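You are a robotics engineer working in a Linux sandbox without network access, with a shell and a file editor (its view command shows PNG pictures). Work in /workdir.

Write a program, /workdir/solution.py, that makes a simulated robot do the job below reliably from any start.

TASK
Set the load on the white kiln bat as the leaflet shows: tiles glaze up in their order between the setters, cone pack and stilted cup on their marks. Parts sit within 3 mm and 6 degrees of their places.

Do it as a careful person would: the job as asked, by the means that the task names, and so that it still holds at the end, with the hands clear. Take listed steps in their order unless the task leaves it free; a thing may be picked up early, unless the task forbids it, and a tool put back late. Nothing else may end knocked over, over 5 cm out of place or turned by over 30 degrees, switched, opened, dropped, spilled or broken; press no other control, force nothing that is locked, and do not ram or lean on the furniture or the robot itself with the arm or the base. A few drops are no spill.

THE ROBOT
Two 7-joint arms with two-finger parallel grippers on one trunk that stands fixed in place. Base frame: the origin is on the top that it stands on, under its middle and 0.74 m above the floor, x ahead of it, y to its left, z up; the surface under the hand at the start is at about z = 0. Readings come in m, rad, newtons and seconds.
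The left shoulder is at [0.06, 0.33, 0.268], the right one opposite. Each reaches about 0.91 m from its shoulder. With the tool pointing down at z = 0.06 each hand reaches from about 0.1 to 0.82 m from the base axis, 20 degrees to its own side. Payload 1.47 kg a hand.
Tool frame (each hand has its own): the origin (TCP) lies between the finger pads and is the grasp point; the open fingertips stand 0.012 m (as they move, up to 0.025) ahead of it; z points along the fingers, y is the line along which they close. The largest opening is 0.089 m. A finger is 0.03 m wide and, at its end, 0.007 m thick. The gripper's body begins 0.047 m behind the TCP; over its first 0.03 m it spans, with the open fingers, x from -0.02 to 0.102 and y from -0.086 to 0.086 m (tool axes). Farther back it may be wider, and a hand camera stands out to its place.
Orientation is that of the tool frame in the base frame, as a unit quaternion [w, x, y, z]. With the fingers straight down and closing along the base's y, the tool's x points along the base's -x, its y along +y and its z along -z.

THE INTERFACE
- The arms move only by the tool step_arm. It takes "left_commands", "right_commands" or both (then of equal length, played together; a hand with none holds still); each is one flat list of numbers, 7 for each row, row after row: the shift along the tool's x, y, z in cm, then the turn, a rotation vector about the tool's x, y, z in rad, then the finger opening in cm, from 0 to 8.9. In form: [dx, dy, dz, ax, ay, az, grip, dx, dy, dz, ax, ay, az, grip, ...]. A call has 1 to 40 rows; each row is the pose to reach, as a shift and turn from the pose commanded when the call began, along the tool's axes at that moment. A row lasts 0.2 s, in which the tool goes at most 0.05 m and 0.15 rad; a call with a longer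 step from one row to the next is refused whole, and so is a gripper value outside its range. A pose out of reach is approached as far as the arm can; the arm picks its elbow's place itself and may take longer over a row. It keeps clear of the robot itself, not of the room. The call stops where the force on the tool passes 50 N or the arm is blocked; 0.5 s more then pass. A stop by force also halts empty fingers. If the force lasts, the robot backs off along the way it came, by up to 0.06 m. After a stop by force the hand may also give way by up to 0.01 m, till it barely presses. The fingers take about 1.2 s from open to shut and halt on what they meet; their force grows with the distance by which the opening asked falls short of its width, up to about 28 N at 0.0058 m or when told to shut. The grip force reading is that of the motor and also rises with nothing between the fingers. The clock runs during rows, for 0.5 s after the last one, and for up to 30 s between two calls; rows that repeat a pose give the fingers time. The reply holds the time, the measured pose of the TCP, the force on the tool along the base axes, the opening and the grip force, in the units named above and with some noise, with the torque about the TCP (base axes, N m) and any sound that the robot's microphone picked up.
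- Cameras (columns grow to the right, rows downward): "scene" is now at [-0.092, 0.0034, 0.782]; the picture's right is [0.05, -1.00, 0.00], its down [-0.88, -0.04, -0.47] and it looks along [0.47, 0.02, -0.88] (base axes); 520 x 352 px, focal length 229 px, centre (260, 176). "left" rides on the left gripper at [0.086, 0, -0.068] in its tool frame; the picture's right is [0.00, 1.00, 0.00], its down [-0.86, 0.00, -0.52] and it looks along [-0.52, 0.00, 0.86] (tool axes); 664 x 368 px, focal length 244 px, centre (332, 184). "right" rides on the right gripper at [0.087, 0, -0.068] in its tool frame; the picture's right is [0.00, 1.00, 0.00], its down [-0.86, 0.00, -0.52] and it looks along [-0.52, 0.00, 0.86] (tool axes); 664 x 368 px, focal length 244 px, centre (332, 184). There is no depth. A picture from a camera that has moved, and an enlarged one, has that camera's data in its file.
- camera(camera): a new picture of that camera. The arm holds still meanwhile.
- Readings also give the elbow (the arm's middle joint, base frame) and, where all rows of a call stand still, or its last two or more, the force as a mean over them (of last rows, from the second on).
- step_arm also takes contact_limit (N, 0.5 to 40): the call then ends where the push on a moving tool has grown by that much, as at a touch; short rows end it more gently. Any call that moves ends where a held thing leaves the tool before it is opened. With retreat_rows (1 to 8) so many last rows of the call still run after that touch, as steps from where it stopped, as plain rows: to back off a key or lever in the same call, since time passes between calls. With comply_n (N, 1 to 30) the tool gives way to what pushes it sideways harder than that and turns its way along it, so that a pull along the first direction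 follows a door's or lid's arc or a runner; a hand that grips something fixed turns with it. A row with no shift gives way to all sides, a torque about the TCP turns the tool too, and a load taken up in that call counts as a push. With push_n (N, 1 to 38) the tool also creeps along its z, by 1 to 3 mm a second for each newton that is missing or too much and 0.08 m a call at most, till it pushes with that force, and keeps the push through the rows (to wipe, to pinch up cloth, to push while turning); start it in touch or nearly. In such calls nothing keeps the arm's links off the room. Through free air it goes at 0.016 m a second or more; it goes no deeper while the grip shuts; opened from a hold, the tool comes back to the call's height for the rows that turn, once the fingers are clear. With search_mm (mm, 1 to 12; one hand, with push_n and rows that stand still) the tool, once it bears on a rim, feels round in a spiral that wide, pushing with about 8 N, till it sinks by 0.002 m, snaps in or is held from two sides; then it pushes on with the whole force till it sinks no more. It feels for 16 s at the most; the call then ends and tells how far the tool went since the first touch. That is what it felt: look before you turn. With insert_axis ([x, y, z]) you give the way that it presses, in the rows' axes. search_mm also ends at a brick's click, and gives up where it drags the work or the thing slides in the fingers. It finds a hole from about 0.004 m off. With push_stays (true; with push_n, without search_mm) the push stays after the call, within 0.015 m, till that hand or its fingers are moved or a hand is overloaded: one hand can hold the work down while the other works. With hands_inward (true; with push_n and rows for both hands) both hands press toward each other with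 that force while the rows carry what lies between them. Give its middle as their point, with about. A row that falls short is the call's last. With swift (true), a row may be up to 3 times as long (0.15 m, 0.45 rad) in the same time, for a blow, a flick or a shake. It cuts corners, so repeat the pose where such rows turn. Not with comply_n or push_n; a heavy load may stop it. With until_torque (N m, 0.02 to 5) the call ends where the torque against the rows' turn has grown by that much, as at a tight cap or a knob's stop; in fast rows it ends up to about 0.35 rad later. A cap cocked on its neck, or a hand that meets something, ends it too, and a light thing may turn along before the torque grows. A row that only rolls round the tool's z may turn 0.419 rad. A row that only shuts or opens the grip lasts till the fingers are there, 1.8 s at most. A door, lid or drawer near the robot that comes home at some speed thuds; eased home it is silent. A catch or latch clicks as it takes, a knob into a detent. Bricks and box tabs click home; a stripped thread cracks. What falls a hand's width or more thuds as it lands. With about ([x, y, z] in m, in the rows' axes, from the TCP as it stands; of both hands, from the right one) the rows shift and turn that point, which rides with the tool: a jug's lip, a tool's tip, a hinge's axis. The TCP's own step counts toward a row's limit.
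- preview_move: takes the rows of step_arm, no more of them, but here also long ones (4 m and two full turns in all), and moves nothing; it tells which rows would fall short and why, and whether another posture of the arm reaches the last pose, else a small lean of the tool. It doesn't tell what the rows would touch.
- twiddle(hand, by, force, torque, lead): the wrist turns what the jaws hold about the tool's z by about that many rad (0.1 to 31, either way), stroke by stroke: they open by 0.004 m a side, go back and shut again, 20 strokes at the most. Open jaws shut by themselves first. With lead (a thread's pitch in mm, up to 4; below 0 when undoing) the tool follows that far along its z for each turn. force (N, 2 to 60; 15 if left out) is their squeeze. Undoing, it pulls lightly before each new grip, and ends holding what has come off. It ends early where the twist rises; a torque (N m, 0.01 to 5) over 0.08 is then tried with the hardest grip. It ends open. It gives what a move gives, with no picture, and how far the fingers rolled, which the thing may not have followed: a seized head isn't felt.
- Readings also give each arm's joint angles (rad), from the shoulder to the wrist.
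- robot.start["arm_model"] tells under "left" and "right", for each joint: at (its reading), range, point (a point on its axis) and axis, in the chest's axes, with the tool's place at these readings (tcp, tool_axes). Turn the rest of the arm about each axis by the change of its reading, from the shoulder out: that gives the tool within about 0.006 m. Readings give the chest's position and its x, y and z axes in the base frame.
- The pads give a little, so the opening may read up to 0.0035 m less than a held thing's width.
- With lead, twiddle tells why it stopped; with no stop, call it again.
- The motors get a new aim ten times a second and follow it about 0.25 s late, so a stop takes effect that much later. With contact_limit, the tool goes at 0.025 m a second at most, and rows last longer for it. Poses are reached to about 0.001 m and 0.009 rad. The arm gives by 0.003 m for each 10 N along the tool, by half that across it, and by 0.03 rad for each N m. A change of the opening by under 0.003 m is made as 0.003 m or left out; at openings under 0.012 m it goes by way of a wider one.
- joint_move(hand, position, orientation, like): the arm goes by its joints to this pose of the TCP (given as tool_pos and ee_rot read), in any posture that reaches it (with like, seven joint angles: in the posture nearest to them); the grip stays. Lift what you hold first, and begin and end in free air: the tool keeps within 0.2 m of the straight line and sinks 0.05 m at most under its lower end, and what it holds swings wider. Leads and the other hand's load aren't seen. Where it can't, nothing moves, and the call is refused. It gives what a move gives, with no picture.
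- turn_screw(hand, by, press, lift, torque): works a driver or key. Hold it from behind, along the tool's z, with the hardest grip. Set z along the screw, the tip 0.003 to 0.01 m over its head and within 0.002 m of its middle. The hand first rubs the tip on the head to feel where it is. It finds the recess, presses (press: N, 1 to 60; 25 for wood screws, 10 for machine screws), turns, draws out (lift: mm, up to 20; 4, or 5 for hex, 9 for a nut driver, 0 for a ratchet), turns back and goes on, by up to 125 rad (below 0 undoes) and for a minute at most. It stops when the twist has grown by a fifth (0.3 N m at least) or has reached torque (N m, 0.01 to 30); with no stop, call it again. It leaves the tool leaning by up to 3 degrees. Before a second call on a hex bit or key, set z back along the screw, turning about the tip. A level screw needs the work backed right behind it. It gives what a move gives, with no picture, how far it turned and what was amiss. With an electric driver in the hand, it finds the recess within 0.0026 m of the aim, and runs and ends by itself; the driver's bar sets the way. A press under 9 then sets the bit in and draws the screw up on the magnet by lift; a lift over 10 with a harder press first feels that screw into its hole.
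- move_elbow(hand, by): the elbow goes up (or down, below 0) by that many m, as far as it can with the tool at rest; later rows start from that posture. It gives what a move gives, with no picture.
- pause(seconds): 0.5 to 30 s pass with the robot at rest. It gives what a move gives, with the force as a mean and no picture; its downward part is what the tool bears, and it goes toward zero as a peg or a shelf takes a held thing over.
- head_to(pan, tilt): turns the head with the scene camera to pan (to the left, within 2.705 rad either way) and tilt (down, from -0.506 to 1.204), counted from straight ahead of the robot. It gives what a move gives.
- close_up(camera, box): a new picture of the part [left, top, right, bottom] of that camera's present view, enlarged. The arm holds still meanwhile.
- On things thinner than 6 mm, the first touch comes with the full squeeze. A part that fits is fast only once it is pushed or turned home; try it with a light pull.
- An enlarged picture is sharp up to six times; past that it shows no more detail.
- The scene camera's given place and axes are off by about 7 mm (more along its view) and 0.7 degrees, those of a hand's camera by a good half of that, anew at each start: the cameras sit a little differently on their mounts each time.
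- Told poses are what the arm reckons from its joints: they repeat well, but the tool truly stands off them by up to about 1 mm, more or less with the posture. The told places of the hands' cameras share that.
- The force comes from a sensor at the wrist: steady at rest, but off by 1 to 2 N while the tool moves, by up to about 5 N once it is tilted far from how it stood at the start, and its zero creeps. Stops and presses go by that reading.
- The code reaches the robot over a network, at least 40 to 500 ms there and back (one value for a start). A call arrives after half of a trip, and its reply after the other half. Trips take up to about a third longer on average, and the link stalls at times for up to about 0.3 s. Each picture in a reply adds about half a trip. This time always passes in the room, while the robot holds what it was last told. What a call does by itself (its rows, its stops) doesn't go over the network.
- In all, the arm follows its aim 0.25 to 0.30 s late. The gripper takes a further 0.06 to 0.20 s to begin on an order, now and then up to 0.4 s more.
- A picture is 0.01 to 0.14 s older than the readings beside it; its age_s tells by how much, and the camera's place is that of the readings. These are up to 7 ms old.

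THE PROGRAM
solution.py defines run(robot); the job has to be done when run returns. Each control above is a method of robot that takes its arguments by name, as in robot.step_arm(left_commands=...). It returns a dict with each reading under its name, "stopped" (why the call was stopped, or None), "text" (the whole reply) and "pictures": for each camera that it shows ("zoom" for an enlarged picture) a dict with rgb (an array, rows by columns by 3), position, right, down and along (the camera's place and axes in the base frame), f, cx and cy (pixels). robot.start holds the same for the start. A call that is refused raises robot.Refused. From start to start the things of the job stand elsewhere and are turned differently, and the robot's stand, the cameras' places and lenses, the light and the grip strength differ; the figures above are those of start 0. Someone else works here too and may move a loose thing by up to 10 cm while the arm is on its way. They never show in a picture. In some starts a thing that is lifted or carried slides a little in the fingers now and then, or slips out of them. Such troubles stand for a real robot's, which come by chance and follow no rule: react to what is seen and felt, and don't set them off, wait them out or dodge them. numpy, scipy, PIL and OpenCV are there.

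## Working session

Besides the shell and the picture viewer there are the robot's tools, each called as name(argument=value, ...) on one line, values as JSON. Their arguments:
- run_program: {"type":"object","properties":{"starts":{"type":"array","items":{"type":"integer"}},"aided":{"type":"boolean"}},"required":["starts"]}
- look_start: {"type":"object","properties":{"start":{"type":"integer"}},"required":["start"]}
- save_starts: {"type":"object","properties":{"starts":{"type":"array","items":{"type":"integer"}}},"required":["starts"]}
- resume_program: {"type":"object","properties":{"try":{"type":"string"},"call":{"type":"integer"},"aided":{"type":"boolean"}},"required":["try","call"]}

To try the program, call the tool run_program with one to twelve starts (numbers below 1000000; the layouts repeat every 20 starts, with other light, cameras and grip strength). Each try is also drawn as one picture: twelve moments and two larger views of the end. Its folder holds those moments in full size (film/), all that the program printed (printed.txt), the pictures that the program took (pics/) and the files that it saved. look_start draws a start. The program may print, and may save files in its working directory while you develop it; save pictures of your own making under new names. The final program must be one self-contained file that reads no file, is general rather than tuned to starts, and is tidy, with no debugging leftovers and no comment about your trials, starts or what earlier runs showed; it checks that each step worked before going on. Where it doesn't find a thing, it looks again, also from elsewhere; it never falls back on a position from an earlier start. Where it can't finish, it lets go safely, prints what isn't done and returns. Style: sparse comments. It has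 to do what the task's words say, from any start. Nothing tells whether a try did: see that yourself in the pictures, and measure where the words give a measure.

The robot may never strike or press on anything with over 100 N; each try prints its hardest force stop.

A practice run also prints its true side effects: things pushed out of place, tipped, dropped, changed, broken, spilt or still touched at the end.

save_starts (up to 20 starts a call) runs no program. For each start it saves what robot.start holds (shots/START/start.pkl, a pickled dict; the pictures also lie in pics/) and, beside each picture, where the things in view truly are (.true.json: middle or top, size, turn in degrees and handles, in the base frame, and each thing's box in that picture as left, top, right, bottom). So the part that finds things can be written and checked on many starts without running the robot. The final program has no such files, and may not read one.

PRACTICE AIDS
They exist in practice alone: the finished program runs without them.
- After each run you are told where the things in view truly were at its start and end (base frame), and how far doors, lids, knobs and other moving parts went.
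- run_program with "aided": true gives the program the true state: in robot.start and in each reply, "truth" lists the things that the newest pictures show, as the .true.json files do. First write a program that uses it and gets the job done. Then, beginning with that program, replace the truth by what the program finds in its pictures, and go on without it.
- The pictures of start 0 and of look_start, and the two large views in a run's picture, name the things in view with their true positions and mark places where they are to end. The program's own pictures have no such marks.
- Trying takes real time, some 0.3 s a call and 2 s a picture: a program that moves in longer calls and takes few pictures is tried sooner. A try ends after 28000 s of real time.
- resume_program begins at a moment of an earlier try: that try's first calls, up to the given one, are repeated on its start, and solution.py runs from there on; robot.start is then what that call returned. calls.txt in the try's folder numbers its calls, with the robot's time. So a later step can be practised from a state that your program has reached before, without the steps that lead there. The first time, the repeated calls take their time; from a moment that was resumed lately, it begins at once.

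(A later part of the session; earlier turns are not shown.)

```bash
cd /workdir && ls && wc -l dev/*.py && cat build.sh && cat dev/p1_geom.py dev/p2_parts.py
```

```text
__pycache__
build.sh
dev
lay.py
lay.txt
pics
runs
shots
solution.py
start0
   31 dev/bundle.py
   31 dev/col.py
   48 dev/dbg.py
   28 dev/kin.py
   45 dev/lib0.py
   56 dev/lib1.py
   27 dev/meas.py
   22 dev/meas2.py
   16 dev/mont.py
  140 dev/p1_geom.py
  147 dev/p2_parts.py
  273 dev/p3_vision.py
  162 dev/p4_arm.py
  559 dev/p5_job.py
   10 dev/t1.py
    6 dev/t10.py
   35 dev/t11.py
   14 dev/t12.py
    7 dev/t13.py
   19 dev/t14.py
   16 dev/t2.py
   44 dev/t3.py
   10 dev/t4.py
   13 dev/t5.py
   50 dev/t6.py
   17 dev/t7.py
   16 dev/t8.py
   25 dev/t9.py
   40 dev/x_collect.py
   86 dev/x_log.py
 1993 total
#!/bin/bash
cd /workdir; if [ "$1" = final ]; then cat dev/p[0-9]_*.py > solution.py; else cat dev/p[0-9]_*.py dev/x_log.py > solution.py; fi; python3 -m py_compile solution.py && wc -l solution.py
"""Sets a test firing load on the kiln bat, in the order of the leaflet."""
import functools
import itertools

import cv2
import numpy as np
from scipy.optimize import least_squares
from scipy.spatial.transform import Rotation

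MM = 1e-3
DEG = np.pi / 180
inv = np.linalg.inv
norm = np.linalg.norm


# ---------------------------------------------------------------- geometry

def rot(v):
    return cv2.Rodrigues(np.array(v, float))[0]


def rotvec(R):
    return Rotation.from_matrix(R[:3, :3]).as_rotvec()


def frame(p=(0, 0, 0), R=None):
    T = np.eye(4)
    T[:3, 3] = p
    if R is not None:
        T[:3, :3] = R
    return T


def flat(x, y, z, yaw=0.0):
    return frame((x, y, z), rot((0, 0, yaw)))


def twist(v):
    return frame(v[:3], rot(v[3:]))


def untwist(T):
    return np.r_[T[:3, 3], rotvec(T)]


def lifted(T, dz):
    return frame((0, 0, dz)) @ T


def apply(T, points):
    return np.asarray(points) @ T[:3, :3].T + T[:3, 3]


def yaw_of(T):
    return np.arctan2(T[1, 0] - T[2, 2] * T[0, 1], T[0, 0] + T[2, 2] * T[1, 1])


def tilt_of(T):
    return np.arccos(np.clip(T[2, 2], -1, 1))


def levelled(T, z=None):
    return flat(T[0, 3], T[1, 3], T[2, 3] if z is None else z, yaw_of(T))


def wrap(a, period=2 * np.pi):
    return (a + period / 2) % period - period / 2


def apart(A, B):
    return norm(A[:2, 3] - B[:2, 3])


def ring(r, z, x=0, y=0, n=32, phase=0.0):
    """Points of a level circle; given in mm, returned in m, as in the next two."""
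    a = phase + np.arange(n) * 2 * np.pi / n
    return np.c_[x + r * np.cos(a), y + r * np.sin(a), np.full(n, z)] * MM


def grid(xs, ys, zs):
    return np.array(list(itertools.product(xs, ys, zs)), float) * MM


def slab(hx, hy, z0, z1, r, x=0):
    """Hull points of a box with rounded edges."""
    ball = np.array([d for d in itertools.product((0, 0.5, 1), repeat=3) if max(d) == 1])
    ball /= norm(ball, axis=1)[:, None]
    half = np.array([hx, hy, (z1 - z0) / 2]) - r
    corners = [np.array(s) * (half + r * ball) for s in itertools.product((-1, 1), repeat=3)]
    return (np.vstack(corners) + (x, 0, (z0 + z1) / 2)) * MM


def box(x0, x1, y0, y1, z0, z1, yaw=0.0):
    low, high = np.array([x0, y0, z0]) * MM, np.array([x1, y1, z1]) * MM
    return flat(0, 0, 0, yaw) @ frame((low + high) / 2), abs(high - low) / 2


def posed(T, boxes):
    return [(T @ B, half) for B, half in boxes]


def clearance(points, boxes):
    """Least distance from the points to the boxes, below zero inside."""
    least = 1.0
    for B, half in boxes:
        q = abs((points - B[:3, 3]) @ B[:3, :3]) - half
        least = min(least, (norm(np.maximum(q, 0), axis=1) + np.minimum(q.max(1), 0)).min())
    return least


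def rise_needed(points, boxes, margin):
    """How far the points have to go up to pass over the upright boxes."""
    rise = 0.0
    for B, half in boxes:
        over = (abs((points - B[:3, 3]) @ B[:3, :2]) < half[:2] + margin).all(1)
        if over.any():
            rise = max(rise, B[2, 3] + abs(B[2, :3]) @ half + margin - points[over, 2].min())
    return rise


def surface(boxes, step=6 * MM):
    clouds = []
    for B, half in boxes:
        axes = [np.linspace(-h, h, int(2 * h / step) + 2) for h in half]
        P = np.stack(np.meshgrid(*axes), -1).reshape(-1, 3)
        clouds.append(apply(B, P[(abs(P) > half - 1e-6).any(1)]))
    return np.vstack(clouds)


def hidden(eye, points, boxes):
    out = np.zeros(len(points), bool)
    for B, half in boxes:
        o = (eye - B[:3, 3]) @ B[:3, :3]
        d = (points - eye) @ B[:3, :3] + 1e-12
        a, b = (-half - o) / d, (half - o) / d
        near, far = np.minimum(a, b).max(1), np.maximum(a, b).min(1)
        out |= (near < far) & (far > 0) & (near < 0.985)
    return out


# ---------------------------------------------------------------- the things

BOARD_TOP = 12 * MM
RAIL_TOP = 20 * MM
BAT_TOP = 28 * MM
TIER = 36 * MM
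STILT_HEIGHT = 15 * MM
STACK_X, CONES_AT, CUP_AT = -55, (68, 36), (68, -24)
POSTS = list(itertools.product((-45, 45), (-36, 36)))
GLAZES = ('blue', 'yellow', 'green', 'pink')

# log(red / green), log(blue / green)
NEUTRAL = np.array([0.10, -0.18])
CHROMA = {'blue': (-0.28, 0.23), 'yellow': (0.24, -1.01), 'green': (-0.36, -0.53),
          'pink': (0.52, -0.04), 'teal': (-0.42, -0.14), 'red': (0.70, -0.40)}


class Outline:
    """A convex shape whose silhouette is an edge with more of `cue` inside it."""

    def __init__(self, points, cue, keep=None, main=True):
        self.points, self.cue, self.keep, self.main = points, cue, keep, main


class Part:
    """Origin under the middle, z up. Probes are (cue, points, wanted) for the coarse search."""

    def __init__(self, name, fold, height, outlines, probes, boxes, rest,
                 width=0.0, hold=(0, 0, 0), blinds=()):
        self.name, self.fold, self.height, self.rest = name, fold, height, rest
        self.outlines, self.probes, self.boxes, self.blinds = outlines, probes, boxes, list(blinds)
        self.width, self.hold = width, np.array(hold) * MM
        self.cloud = surface(boxes)
        self.radius = norm(self.cloud[:, :2], axis=1).max()
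        low, high = self.cloud.min(0) / MM, self.cloud.max(0) / MM
        self.bounds = box(*np.c_[low, high].ravel())
        self.corners = grid(*np.c_[low - 8, high + 8])

    def turns(self):
        n = self.fold or 24
        return [flat(0, 0, 0, 2 * np.pi * k / n) for k in range(n)]


def ribs(x, z):
    return [box(x + s * 26.5, x + s * 30.5, -20, 20, z, z + 3) for s in (-1, 1)]


def make_bat():
    holes = [(STACK_X + x, y) for x, y in POSTS]
    mark = grid((CONES_AT[0] - 32.4, CONES_AT[0] + 32.4), (CONES_AT[1] - 15, CONES_AT[1] + 15), (0.6,))
    outlines = [Outline(grid((-124.9, 124.9), (-68, 68), (-16, 0)), 'light', lambda P: P[:, 2] > -1e-5),
                Outline(ring(30.4, 0.6, *CUP_AT, n=48), 'line'), Outline(mark, 'line')]
    outlines += [Outline(ring(5.5, 0, *h), 'dark') for h in holes]
    outlines += [Outline(grid((STACK_X + s * 26.5, STACK_X + s * 30.7), (-20, 20), (0, 2.5)), 'any', main=False)
                 for s in (-1, 1)]
    inside = np.vstack([grid(range(-119, 120, 34), (-62, 62), (0,)), grid((-119, 119, 15), (-20, 20), (0,))])
    outside = np.vstack([grid(range(-119, 120, 34), (-78, 76), (0,)), grid((-134, 134), (-50, 0, 50), (0,))])
    marks = np.vstack([ring(30.8, 0, *CUP_AT, n=12), grid((45, 68, 91), (20.7, 51.3), (0,))])
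    probes = [('white', inside, True), ('white', outside, False), ('trace', marks, True)]
    boxes = [box(-125, 125, -68, 68, -16, 0)] + ribs(STACK_X, 0)
    return Part('kiln bat', 1, 0.0, outlines, probes, boxes, (BAT_TOP,))


def make_tile(glaze):
    probes = [(glaze, grid((-20, 0, 20), (-20, 0, 20), (12,)), True),
              (glaze, np.vstack([grid((-31, 31), (-20, 0, 20), (10,)), grid((-20, 0, 20), (-31, 31), (10,))]), False),
              (glaze, ring(46, 10, n=12), False)]
    return Part(glaze + ' tile', 4, 12 * MM, [Outline(slab(24.9, 24.9, 4.75, 12, 1.1), glaze)], probes,
                [box(-25, 25, -25, 25, 0, 12)], (RAIL_TOP, BOARD_TOP), 50 * MM, (0, 0, 2))


def make_setter():
    outlines = [Outline(ring(5.5, 36, *p), 'dark') for p in POSTS]
    outlines += [Outline(np.vstack([ring(9.5, 36, *p), ring(9.5, 1, *p)]), 'any',
                         lambda P: (P[:, 2] > 35 * MM) & (abs(P[:, 1]) > 31 * MM), False) for p in POSTS]
    outlines += [Outline(slab(52, 24.9, 25, 36, 1.2), 'any', lambda P: abs(P[:, 0]) < 30 * MM, False),
                 Outline(slab(52.8, 27, 25, 36, 1.2), 'any', lambda P: abs(P[:, 1]) < 21 * MM, False)]
    probes = [('spot', ring(1.5, 36, *p, n=3), True) for p in POSTS]
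    plate = grid((-42, -15, 15, 42), (-15, 15), (36,))
    probes += [('tan', plate, True), ('spot', plate, False)]
    boxes = [box(-53, 53, -25, 25, 25, 36)] + ribs(0, 36)
    boxes += [box(x - 9.5, x + 9.5, y - 9.5, y + 9.5, 0, 36) for x, y in POSTS]
    boxes += [box(x - 4, x + 4, y - 4, y + 4, -6, 0) for x, y in POSTS]
    return Part('setter', 2, 39 * MM, outlines, probes, boxes, (BOARD_TOP + 6 * MM,), 50 * MM, (0, 0, 19))


def make_cones():
    outlines = [Outline(slab(27.8, 11, 0, 16, 3.5), 'red')]
    blinds = []
    for x in (-18, 0, 18):
        cone = np.vstack([ring(8, 16, x, n=3, phase=90 * DEG), ring(1.7, 58, x, n=3, phase=90 * DEG)])
        outlines.append(Outline(cone, 'any', main=False))
        blinds += [box(x - w, x + w, -0.6 * w, 1.15 * w, z, z + 10.5)
                   for z, w in ((16, 6.7), (26.5, 5.5), (37, 4.3), (47.5, 3.1))]
    rim = np.vstack([grid((-24, -9, 9, 24), (-8, 8), (14,))])
    around = np.vstack([grid((-20, 0, 20), (-20, 20), (8,)), grid((-37, 37), (0,), (8,))])
    return Part('cone pack', 1, 58 * MM, outlines, [('red', rim, True), ('red', around, False)],
                [box(-28, 28, -11, 11, 0, 16)] + blinds, (BOARD_TOP,), 22 * MM, (0, 0, 2.5), blinds)


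def make_stilt():
    outlines, probes, boxes = [], [], []
    for a in (90 * DEG, 210 * DEG, 330 * DEG):
        x, y = 17 * np.cos(a), 17 * np.sin(a)
        outlines.append(Outline(np.vstack([ring(3.35, 10, x, y), ring(1.25, 15, x, y)]), 'dark'))
        outlines.append(Outline(apply(flat(0, 0, 0, a), slab(12.8, 5.35, 0, 10, 1.5, 12.8)), 'any',
                                lambda P: (norm(P[:, :2], axis=1) > 13 * MM) & (P[:, 2] > 6 * MM), False))
        probes.append(('spot', ring(0.7, 12, x, y, n=3), True))
        boxes.append(box(0, 26, -5.5, 5.5, 0, 15, a))
    probes += [('tan', ring(5, 10, n=6), True), ('spot', ring(5, 10, n=6), False)]
    return Part('stilt', 3, STILT_HEIGHT, outlines, probes, boxes, (BOARD_TOP,), 41 * MM, (0, 5.5, 1.8))


def make_cup():
    wall = np.vstack([ring(r, z, n=48) for r, z in ((23.8, 0), (26.9, 13.3), (26.9, 47.3))])
    outlines = [Outline(wall, 'teal'), Outline(ring(23.4, 47.3, n=48), 'any', main=False)]
    probes = [('teal', ring(24.5, 48, n=12), True), ('teal', ring(36, 36, n=12), False)]
    boxes = [box(-25.5, 25.5, -10.5, 10.5, 0, 48, a * DEG) for a in (0, 45, 90, 135)]
    return Part('cup', 0, 48 * MM, outlines, probes, boxes, (BOARD_TOP,), 51 * MM, (0, 0, 26))


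BAT, SETTER, CONES, STILT, CUP = make_bat(), make_setter(), make_cones(), make_stilt(), make_cup()
TILES = {glaze: make_tile(glaze) for glaze in GLAZES}


def tip_reach(gap):
    """How far the fingertips stand ahead of the TCP at this opening."""
    return np.sqrt(0.055 ** 2 - (gap / 2 - 0.009) ** 2) - 0.030


def finger_boxes(gap):
    g, t = gap / 2 / MM, tip_reach(gap) / MM
    layers = ((15, 0, 6.5, 0, 8), (15, 0, 12, 8, 43), (15, 0, 20, 43, 52),
              (15, 0, 28, 52, 60), (15, 0, 38, 60, 68), (12, 0, 46, 68, 95))
    return [box(-w, w, s * (g + a), s * (g + b), t - high, t - low)
            for s in (-1, 1) for w, a, b, low, high in layers]


BODY = [box(-24, 32, -55, 55, -85, -45), box(-38, 38, -55, 55, -230, -85),
        box(-61, -38, -22, 22, -135, -88), box(32, 104, -24, 24, -130, -47)]


@functools.lru_cache(None)
def hand_cloud(gap):
    return np.vstack([surface(finger_boxes(gap), 8 * MM), surface(BODY, 12 * MM)])
```

```bash
cd /workdir && cat dev/p3_vision.py dev/p4_arm.py
```

```text
# ---------------------------------------------------------------- vision

LEVEL = np.array([0.02, 0.02, 1e-5, 1e-5, 1e-5, 0.5])
ANY_HEIGHT = np.array([0.02, 0.02, 0.02, 1e-5, 1e-5, 0.5])
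LOOSE = np.array([0.02, 0.02, 0.02, 0.1, 0.1, 0.5])
GRIPPED = np.array([0.01, 0.001, 0.01, 0.003, 0.2, 0.02])
SAGGED = np.array([1e-5, 0.001, 0.01, 1e-5, 1e-5, 0.02])


def chroma(rgb):
    log = np.log(rgb + 3)
    return np.stack([log[..., 0] - log[..., 1], log[..., 2] - log[..., 1]], -1)


def brightness(rgb):
    return np.log(rgb.mean(-1) + 8)


def likeness(rgb, colour):
    d = np.array(CHROMA[colour]) - NEUTRAL
    w = (chroma(rgb) - NEUTRAL) / (d @ d)
    along, across = w @ d, abs(w @ np.array([-d[1], d[0]]))
    return np.clip(np.minimum(along, 1) - 1.1 * across / np.maximum(along, 1), 0, 1)


def sample(image, uv):
    uv = (uv - 0.5).astype(np.float32)
    return cv2.remap(image, uv[..., 0], uv[..., 1], cv2.INTER_LINEAR, borderMode=cv2.BORDER_REPLICATE)


class View:
    def __init__(self, pic, fix=np.eye(4), blinds=()):
        axes = Rotation.from_matrix(np.column_stack([pic['right'], pic['down'], pic['along']]))
        self.told = frame(pic['position'], axes.as_matrix())
        self.T = self.told @ fix
        self.rgb = cv2.GaussianBlur(np.asarray(pic['rgb'], np.float32), (0, 0), 0.8)
        self.f, self.centre = pic['f'], np.array([pic['cx'], pic['cy']])
        self.size = np.array(self.rgb.shape[1::-1])
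        self.blinds = list(blinds)

    @property
    def eye(self):
        return self.T[:3, 3]

    def project(self, points):
        c = (points - self.eye) @ self.T[:3, :3]
        return self.centre + self.f * c[..., :2] / np.maximum(c[..., 2:], 1e-3)

    def on_plane(self, uv, z):
        ray = self.T[:3, :3] @ np.r_[(np.asarray(uv) - self.centre) / self.f, 1]
        return self.eye + ray * (z - self.eye[2]) / ray[2]

    def shows(self, uv, margin=2):
        return ((uv > margin) & (uv < self.size - margin)).all(-1)

    def pixel(self, T):
        """Size of a pixel at that pose, in m."""
        return max((T[:3, 3] - self.eye) @ self.T[:3, 2], 0.03) / self.f

    def plan(self, xs, ys, z):
        """The picture laid on the level plane at height z, and where it is valid."""
        points = np.stack(np.broadcast_arrays(xs[:, None], ys[None, :], z), -1)
        uv = self.project(points)
        return sample(self.rgb, uv), self.shows(uv)


def cue_map(rgb, valid, cue, cell):
    if cue in CHROMA:
        return np.clip(likeness(rgb, cue) * 1.6 - 0.2, 0, 1)
    light, ab = brightness(rgb), chroma(rgb)
    warmth = ab[..., 0] - ab[..., 1]
    if cue == 'tan':
        return np.clip((warmth - 0.40) / 0.1, 0, 1) * np.clip((1.0 - warmth) / 0.1, 0, 1)
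    if cue == 'white':
        dim = np.percentile(light[valid], 75) - 0.45 if valid.any() else 0
        return np.clip((0.48 - warmth) / 0.1, 0, 1) * np.clip((light - dim) / 0.2, 0, 1)
    size, depth = (15 * MM, 0.6) if cue == 'spot' else (6 * MM, 0.12)
    disc = cv2.getStructuringElement(cv2.MORPH_ELLIPSE, (int(size / cell) | 1,) * 2)
    dip = np.clip(cv2.morphologyEx(light, cv2.MORPH_BLACKHAT, disc) / depth, 0, 1)
    return dip if cue == 'spot' else cv2.dilate(dip, np.ones((3, 3)))


def search(view, part, z, area, count=4):
    """Rough level poses of the part at height z within area (x0, x1, y0, y1), with their scores."""
    cell = 2 * MM if part is BAT else 1.5 * MM
    pad = int((part.radius + 0.025) / cell)
    nx, ny = int((area[1] - area[0]) / cell), int((area[3] - area[2]) / cell)
    xs, ys = area[0] + np.arange(-pad, nx + pad) * cell, area[2] + np.arange(-pad, ny + pad) * cell
    maps = []
    for cue, points, wanted in part.probes:
        rgb, valid = view.plan(xs, ys, z + points[0, 2])
        value = cue_map(rgb, valid, cue, cell)
        maps.append(np.where(valid, value if wanted else 1 - value, 0.3).astype(np.float32))
    span = 2 * np.pi / (2 if part is CONES else part.fold) if part.fold else 1e-3
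    best, best_yaw = np.zeros((nx, ny), np.float32), np.zeros((nx, ny), np.float32)
    for yaw in np.arange(0, span, min(2.2 * cell / part.radius, 8 * DEG)):
        score = np.ones_like(best)
        for (_, points, _), value in zip(part.probes, maps):
            shifts = np.rint(apply(flat(0, 0, 0, yaw), points)[:, :2] / cell).astype(int) + pad
            score *= 0.1 + 0.9 / len(shifts) * sum(value[i:i + nx, j:j + ny] for i, j in shifts)
        best_yaw[score > best] = yaw
        np.maximum(best, score, out=best)
    poses = []
    for _ in range(count):
        i, j = np.unravel_index(best.argmax(), best.shape)
        if best[i, j] < 0.12:
            break
        poses.append((flat(xs[i + pad], ys[j + pad], z, best_yaw[i, j]), best[i, j]))
        cv2.circle(best, (int(j), int(i)), int(0.015 / cell), 0, -1)
    return poses


def silhouette(view, outline, T, spacing):
    """Model points along the outline's silhouette, with their outward normals in the picture."""
    uv = view.project(apply(T, outline.points))
    hull = cv2.convexHull(uv.astype(np.float32), returnPoints=False).ravel()
    after = np.roll(hull, -1)
    side = uv[after] - uv[hull]
    length = norm(side, axis=1) + 1e-9
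    ends = np.cumsum(length)
    n = int(np.clip(ends[-1] / spacing, 10, 160))
    at = (np.arange(n) + 0.5) * ends[-1] / n
    k = np.searchsorted(ends, at)
    back = ((ends[k] - at) / length[k])[:, None]
    P = outline.points[hull[k]] * back + outline.points[after[k]] * (1 - back)
    normals = side[k, ::-1] * (1, -1) / length[k, None]
    normals *= np.sign(((uv[hull[k]] - uv[hull].mean(0)) * normals).sum(1))[:, None]
    keep = outline.keep(P) if outline.keep else slice(None)
    return P[keep], normals[keep]


def find_edges(view, uv, normals, cue, reach, line_width):
    """Offset (px) of the best edge along each normal, and how sure it is (0 to 1)."""
    steps = np.arange(-int(reach) - 8, int(reach) + 9)
    at = uv[:, None] + normals[:, None] * steps[None, :, None]
    sideways = normals[:, None, ::-1] * (1, -1)
    rgb = sum(sample(view.rgb, at + k * sideways) for k in (-1, 0, 1)) / 3

    def shifted(a, k):
        return np.roll(a, -k, axis=1)

    def drop(a):
        return (shifted(a, -2) + shifted(a, -3) - shifted(a, 2) - shifted(a, 3)) / 2

    light = brightness(rgb)
    sharp = norm(shifted(rgb, 1) - shifted(rgb, -1), axis=-1)
    if cue == 'line':
        k = int(np.clip(line_width / 2 + 2, 2, 6))
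        sure = (np.minimum(shifted(light, k), shifted(light, -k)) - light) / 0.15
        sharp = -cv2.GaussianBlur(rgb.mean(-1), (0, 1), max(line_width / 3, 0.3))
    elif cue in CHROMA:
        sure = drop(likeness(rgb, cue)) / 0.45
    elif cue == 'any':
        sure = np.minimum(norm(drop(np.log(rgb + 8)), axis=-1), 2 * sharp / (rgb.mean(-1) + 8)) / 0.3
    else:
        sure = drop(light) / (0.25 if cue == 'light' else -0.4)
    peak = (sharp >= shifted(sharp, 1)) & (sharp > shifted(sharp, -1)) & (abs(steps) <= reach)
    merit = np.where(peak, np.clip(sure, 0, 1.3) * np.exp(-0.8 * (steps / reach) ** 2), 0)
    rows, k = np.arange(len(uv)), np.clip(merit.argmax(1), 1, len(steps) - 2)
    a, b, c = sharp[rows, k - 1], sharp[rows, k], sharp[rows, k + 1]
    offset = steps[k] + np.clip(0.5 * (a - c) / np.minimum(a - 2 * b + c, -1e-6), -1, 1)
    return offset, np.where(merit[rows, k] > 0.1, np.clip(sure[rows, k], 0, 1), 0)


def match(view, part, T, reach, blinds, main_only):
    found = []
    pixel = view.pixel(T)
    for outline in part.outlines:
        if main_only and not outline.main:
            continue
        P, normals = silhouette(view, outline, T, max(3, 1.2 * MM / pixel))
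        X = apply(T, P)
        uv = view.project(X)
        own = posed(T, part.blinds) if outline.main else []
        ok = view.shows(uv, 4) & ~hidden(view.eye, X, view.blinds + list(blinds) + own)
        if ok.any():
            offset, sure = find_edges(view, uv[ok], normals[ok], outline.cue, reach, 1.2 * MM / pixel)
            edge = uv[ok] + normals[ok] * offset[:, None]
            found.append((P[ok], normals[ok], edge, sure, np.full(ok.sum(), outline.main)))
    return [np.concatenate(column) for column in zip(*found)]


def fit(view, part, T, give=LEVEL, reach=5 * MM, blinds=()):
    """Pulls the pose onto the picture's edges; gives it with the share of edges that agree."""
    start, pixel = T, view.pixel(T)
    stiffness = 1 / np.asarray(give) ** 2
    if not part.fold:
        stiffness = np.r_[stiffness[:5], 1e10]
    tight = max(0.45 * MM / pixel, 1.0)
    for stage in (1, 1, 0.6, 0.35, 0.2, 0, 0):
        span = max(stage * reach / pixel, 2 * tight)
        found = match(view, part, T, span, blinds, stage > 0.5)
        if not found or len(found[0]) < 12:
            return T, 0.0
        P, normals, edge, sure, main = found

        def misfit(pose):
            return ((view.project(apply(pose, P)) - edge) * normals).sum(1)

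        for soft in (span / 2, span / 3, span / 4):
            r = misfit(T)
            J = np.stack([(misfit(T @ twist(e * 1e-6)) - r) / 1e-6 for e in np.eye(6)], 1)
            w = sure * np.where(main, 1, 0.5) / (1 + (r / soft) ** 2) ** 2 / (2 * tight) ** 2
            H = J.T @ (J * w[:, None]) + np.diag(stiffness)
            T = T @ twist(-np.linalg.solve(H, J.T @ (w * r) + stiffness * untwist(inv(start) @ T)))
    agree = (abs(misfit(T)) < tight) * np.clip(2 * sure, 0, 1)
    if main.sum() < 12:
        return T, 0.0
    return T, 0.75 * agree[main].mean() + 0.25 * agree.mean()


def best(fits):
    return max(fits, key=lambda found: found[1])


def either_way(part, T):
    return [T, T @ flat(0, 0, 0, np.pi)] if part is CONES else [T]


def detect(view, part, area, heights, give=LEVEL, blinds=(), count=3):
    """Poses at which the picture shows the part, each with its sureness, the surest first."""
    found = []
    for z in heights:
        for rough, score in search(view, part, z, area, count):
            if score > 0.4:
                T, quality = best(fit(view, part, T, give, blinds=blinds) for T in either_way(part, rough))
                found.append((T, quality * min(score / 0.7, 1)))
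    return sorted(found, key=lambda pair: -pair[1])


def settle(view, part, T, heights, blinds=()):
    """The pose lying level at one of the heights, unless a free pose fits clearly better."""
    free, agreed = best(fit(view, part, guess, LOOSE, blinds=blinds) for guess in either_way(part, T))
    likely = [z for z in heights if abs(z - free[2, 3]) < 10 * MM or abs(z - T[2, 3]) < MM]
    fits = [fit(view, part, levelled(free, z), blinds=blinds) for z in likely]
    if tilt_of(free) > 2.5 * DEG or all(abs(z - free[2, 3]) > 2 * MM for z in likely):
        fits.append((free, agreed - 0.08))
    return best(fits)


def near(T, reach):
    return T[0, 3] - reach, T[0, 3] + reach, T[1, 3] - reach, T[1, 3] + reach


# ---------------------------------------------------------------- the leaflet

LEAN = 30 * DEG
# The tile drawn in steps 2, 4, 6 and 8, from the middle of the sheet's lower edge.
PANELS = np.array([(up * np.sin(LEAN), left, up * np.cos(LEAN))
                   for left, up in ((81, 227), (-79, 227), (161, 140), (1, 140))]) * MM
LEAFLET = [box(z * np.tan(LEAN) - 3, 195, -212, 212, z, z + 19) for z in range(0, 266, 19)]


def read_leaflet(view):
    """The glazes in the order of the steps and the leaflet's pose, or None."""
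    blobs = {}
    for glaze in GLAZES:
        _, _, stats, centres = cv2.connectedComponentsWithStats((likeness(view.rgb, glaze) > 0.45).astype(np.uint8))
        sizes = [n * view.pixel(frame(view.on_plane(uv, PANELS[0, 2]))) ** 2 for n, uv in zip(stats[:, 4], centres)]
        blobs[glaze] = [centres[i] + 0.5 for i in np.argsort(sizes)[::-1] if 150e-6 < sizes[i] < 1000e-6][:4]
    drawn = PANELS[:, :2] @ (1, 1j)
    least, reading = 12 * MM, None
    for order in itertools.permutations(GLAZES):
        for uvs in itertools.product(*(blobs[glaze] for glaze in order)):
            seen = np.array([view.on_plane(uv, z)[:2] @ (1, 1j) for uv, z in zip(uvs, PANELS[:, 2])])
            yaw = np.angle(np.vdot(drawn - drawn.mean(), seen - seen.mean()))
            foot = seen - drawn * np.exp(1j * yaw)
            misfit = abs(foot - foot.mean()).max()
            if misfit < least and abs(yaw) < 70 * DEG:
                least, reading = misfit, (order, flat(foot.mean().real, foot.mean().imag, 0, yaw))
    return reading


# ---------------------------------------------------------------- the robot

POINT_DOWN = frame(R=np.diag([1.0, -1.0, -1.0]))
OPEN = 0.089


def hand_pose(x, y, z, heading, lean=0.0):
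    """Fingers down; heading is the side that the hand's camera is on."""
    return flat(x, y, z, heading) @ POINT_DOWN @ frame(R=rot((0, lean, 0)))


def eased(rows):
    """Shares of the way after each row, with a soft start and stop."""
    n = int(np.ceil(rows))
    way = np.cumsum([0.3, 0.7] + [1] * (n - 2) + [0.7, 0.3] if n > 1 else [0.5, 0.5])
    return way / way[-1]


def line(A, B, step, turn=0.08):
    v = untwist(inv(A) @ B)
    if norm(v) < 1e-4:
        return []
    return [A @ twist(v * t) for t in eased(max(norm(v[:3]) / step, norm(v[3:]) / turn))]


class Camera:
    def __init__(self, robot, name):
        self.robot, self.name = robot, name
        self.pic = robot.start['pictures'][name]
        self.fix = np.eye(4)

    def blinds(self):
        return []

    def whole(self):
        self.pic = self.robot.camera(camera=self.name)['pictures'][self.name]
        return View(self.pic, self.fix, self.blinds())

    def expected(self):
        return View(self.pic, self.fix)

    def around(self, points):
        """An enlarged picture that holds these points."""
        full = self.expected()
        uv = np.clip(full.project(points), 0, full.size)
        low, high = uv.min(0), uv.max(0)
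        half = np.clip(((high - low) / full.size).max(), 1 / 5, 1) * full.size / 2
        if half[0] > 0.45 * full.size[0]:
            return self.whole()
        middle = np.clip((low + high) / 2, half, full.size - half)
        corners = [int(round(c)) for c in np.r_[middle - half, middle + half]]
        reply = self.robot.close_up(camera=self.name, box=corners)
        return View(reply['pictures']['zoom'], self.fix, self.blinds())


class Arm(Camera):
    def __init__(self, robot, name):
        super().__init__(robot, name)
        self.reading = robot.start
        self.side = 1 if name == 'left' else -1
        self.shoulder = (np.array(robot.start['arm_model'][name]['point'][0])
                         + robot.start['chest position'])[:2]
        self.aim, self.opening = self.pose, self.gap
        self.mount = inv(self.pose) @ View(self.pic).told
        self.parked = False

    def read(self, key):
        return np.array(self.reading[f'{self.name}_{key}'])

    @property
    def pose(self):
        return frame(self.read('tool_pos'), Rotation.from_quat(np.roll(self.read('ee_rot'), -1)).as_matrix())

    @property
    def gap(self):
        return float(self.read('finger_gap'))

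    def pose_in(self, view):
        return view.told @ inv(self.mount)

    def blinds(self):
        return posed(self.pose, finger_boxes(self.gap) + BODY[:1])

    def expected(self):
        view = View(self.pic)
        view.T = self.pose @ self.mount @ self.fix
        return view

    def polar(self, T):
        """Distance and bearing from the shoulder, and the wrist's turn from its middle."""
        d = T[:2, 3] - self.shoulder
        bearing = np.arctan2(d[1], d[0])
        return np.array([norm(d), bearing, wrap(yaw_of(T) - bearing)])

    def sweep(self, goal, step, turn=0.11):
        """Poses from here to the goal, round the shoulder; the wrist never passes its end stop."""
        a, b = self.polar(self.aim), self.polar(goal)
        if abs(a[2]) > 2.6:
            joint = self.side * self.read('joint angles')[6]
            a[2] = joint + wrap(a[2] - joint)
        lean_a, lean_b = (rot((0, 0, -yaw_of(T))) @ T[:3, :3] for T in (self.aim, goal))
        lean, d, rise = rotvec(lean_b @ lean_a.T), b - a, goal[2, 3] - self.aim[2, 3]
        length = norm([d[0], max(a[0], b[0]) * d[1], rise])
        poses = []
        for t in eased(max(length / step, (abs(d[1] + d[2]) + norm(lean)) / turn)):
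            r, bearing, wrist = a + d * t
            x, y = self.shoulder + r * np.array([np.cos(bearing), np.sin(bearing)])
            poses.append(frame((x, y, self.aim[2, 3] + rise * t), rot((0, 0, bearing + wrist)) @ rot(lean * t) @ lean_a))
        return poses

    def play(self, poses, **options):
        """Runs through the poses; gives why the arm stopped, or None."""
        while poses:
            rows = []
            for T in poses[:40]:
                v = untwist(inv(self.aim) @ T)
                if rows and norm(v[3:]) > 2.8:
                    break
                rows.append([*(v[:3] * 100), *v[3:], min(self.opening, OPEN) * 100])
            commands = {self.name + '_commands': [round(float(x), 5) for row in rows for x in row]}
            self.reading = self.robot.step_arm(**commands, **options)
            self.aim, poses = poses[len(rows) - 1], poses[len(rows):]
            self.parked = False
            lag = untwist(inv(self.aim) @ self.pose)
            if norm(lag[3:]) > 0.025:
                self.aim = self.pose
            elif self.reading['stopped'] or norm(lag[:3]) > 2.5 * MM:
                self.aim = frame(self.pose[:3, 3], self.aim[:3, :3])
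            if self.reading['stopped']:
                return self.reading['stopped']
            if norm(lag[:3]) > 10 * MM or norm(lag[3:]) > 0.06:
                return 'fell short'
        return None

    def move(self, goal, step=0.02, **options):
        return self.play(line(self.aim, goal, step) + [goal], **options)

    def jaws(self, opening):
        self.opening = opening
        return self.play([self.aim] * 2)

    def parking(self):
        x, y = self.shoulder + 0.38 * np.array([np.cos(0.7), self.side * np.sin(0.7)])
        return hand_pose(x, y, 0.32, self.side * -0.9)


def calibrate(shots):
    """The camera's true seat, the bat's pose and the worst misfit, from (view, bat pose) pairs."""
    in_camera = [(view.told, inv(view.T) @ T) for view, T in shots]

    def misfit(v):
        fix, bat = twist(v[:6]), flat(*v[6:])
        rows = [untwist(inv(bat) @ told @ fix @ C) / ([0.6 * MM] * 3 + [0.25 * DEG] * 2 + [0.15 * DEG])
                for told, C in in_camera]
        prior = v[:6] / ([5 * MM] * 3 + [0.6 * DEG] * 3)
        return np.concatenate(rows + [prior, [(v[8] - BAT_TOP) / (0.7 * MM)]])

    T = shots[0][1]
    result = least_squares(misfit, np.r_[np.zeros(6), T[:3, 3], yaw_of(T)], loss='soft_l1', x_scale=1e-3)
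    return twist(result.x[:6]), flat(*result.x[6:]), abs(result.fun).max()
```

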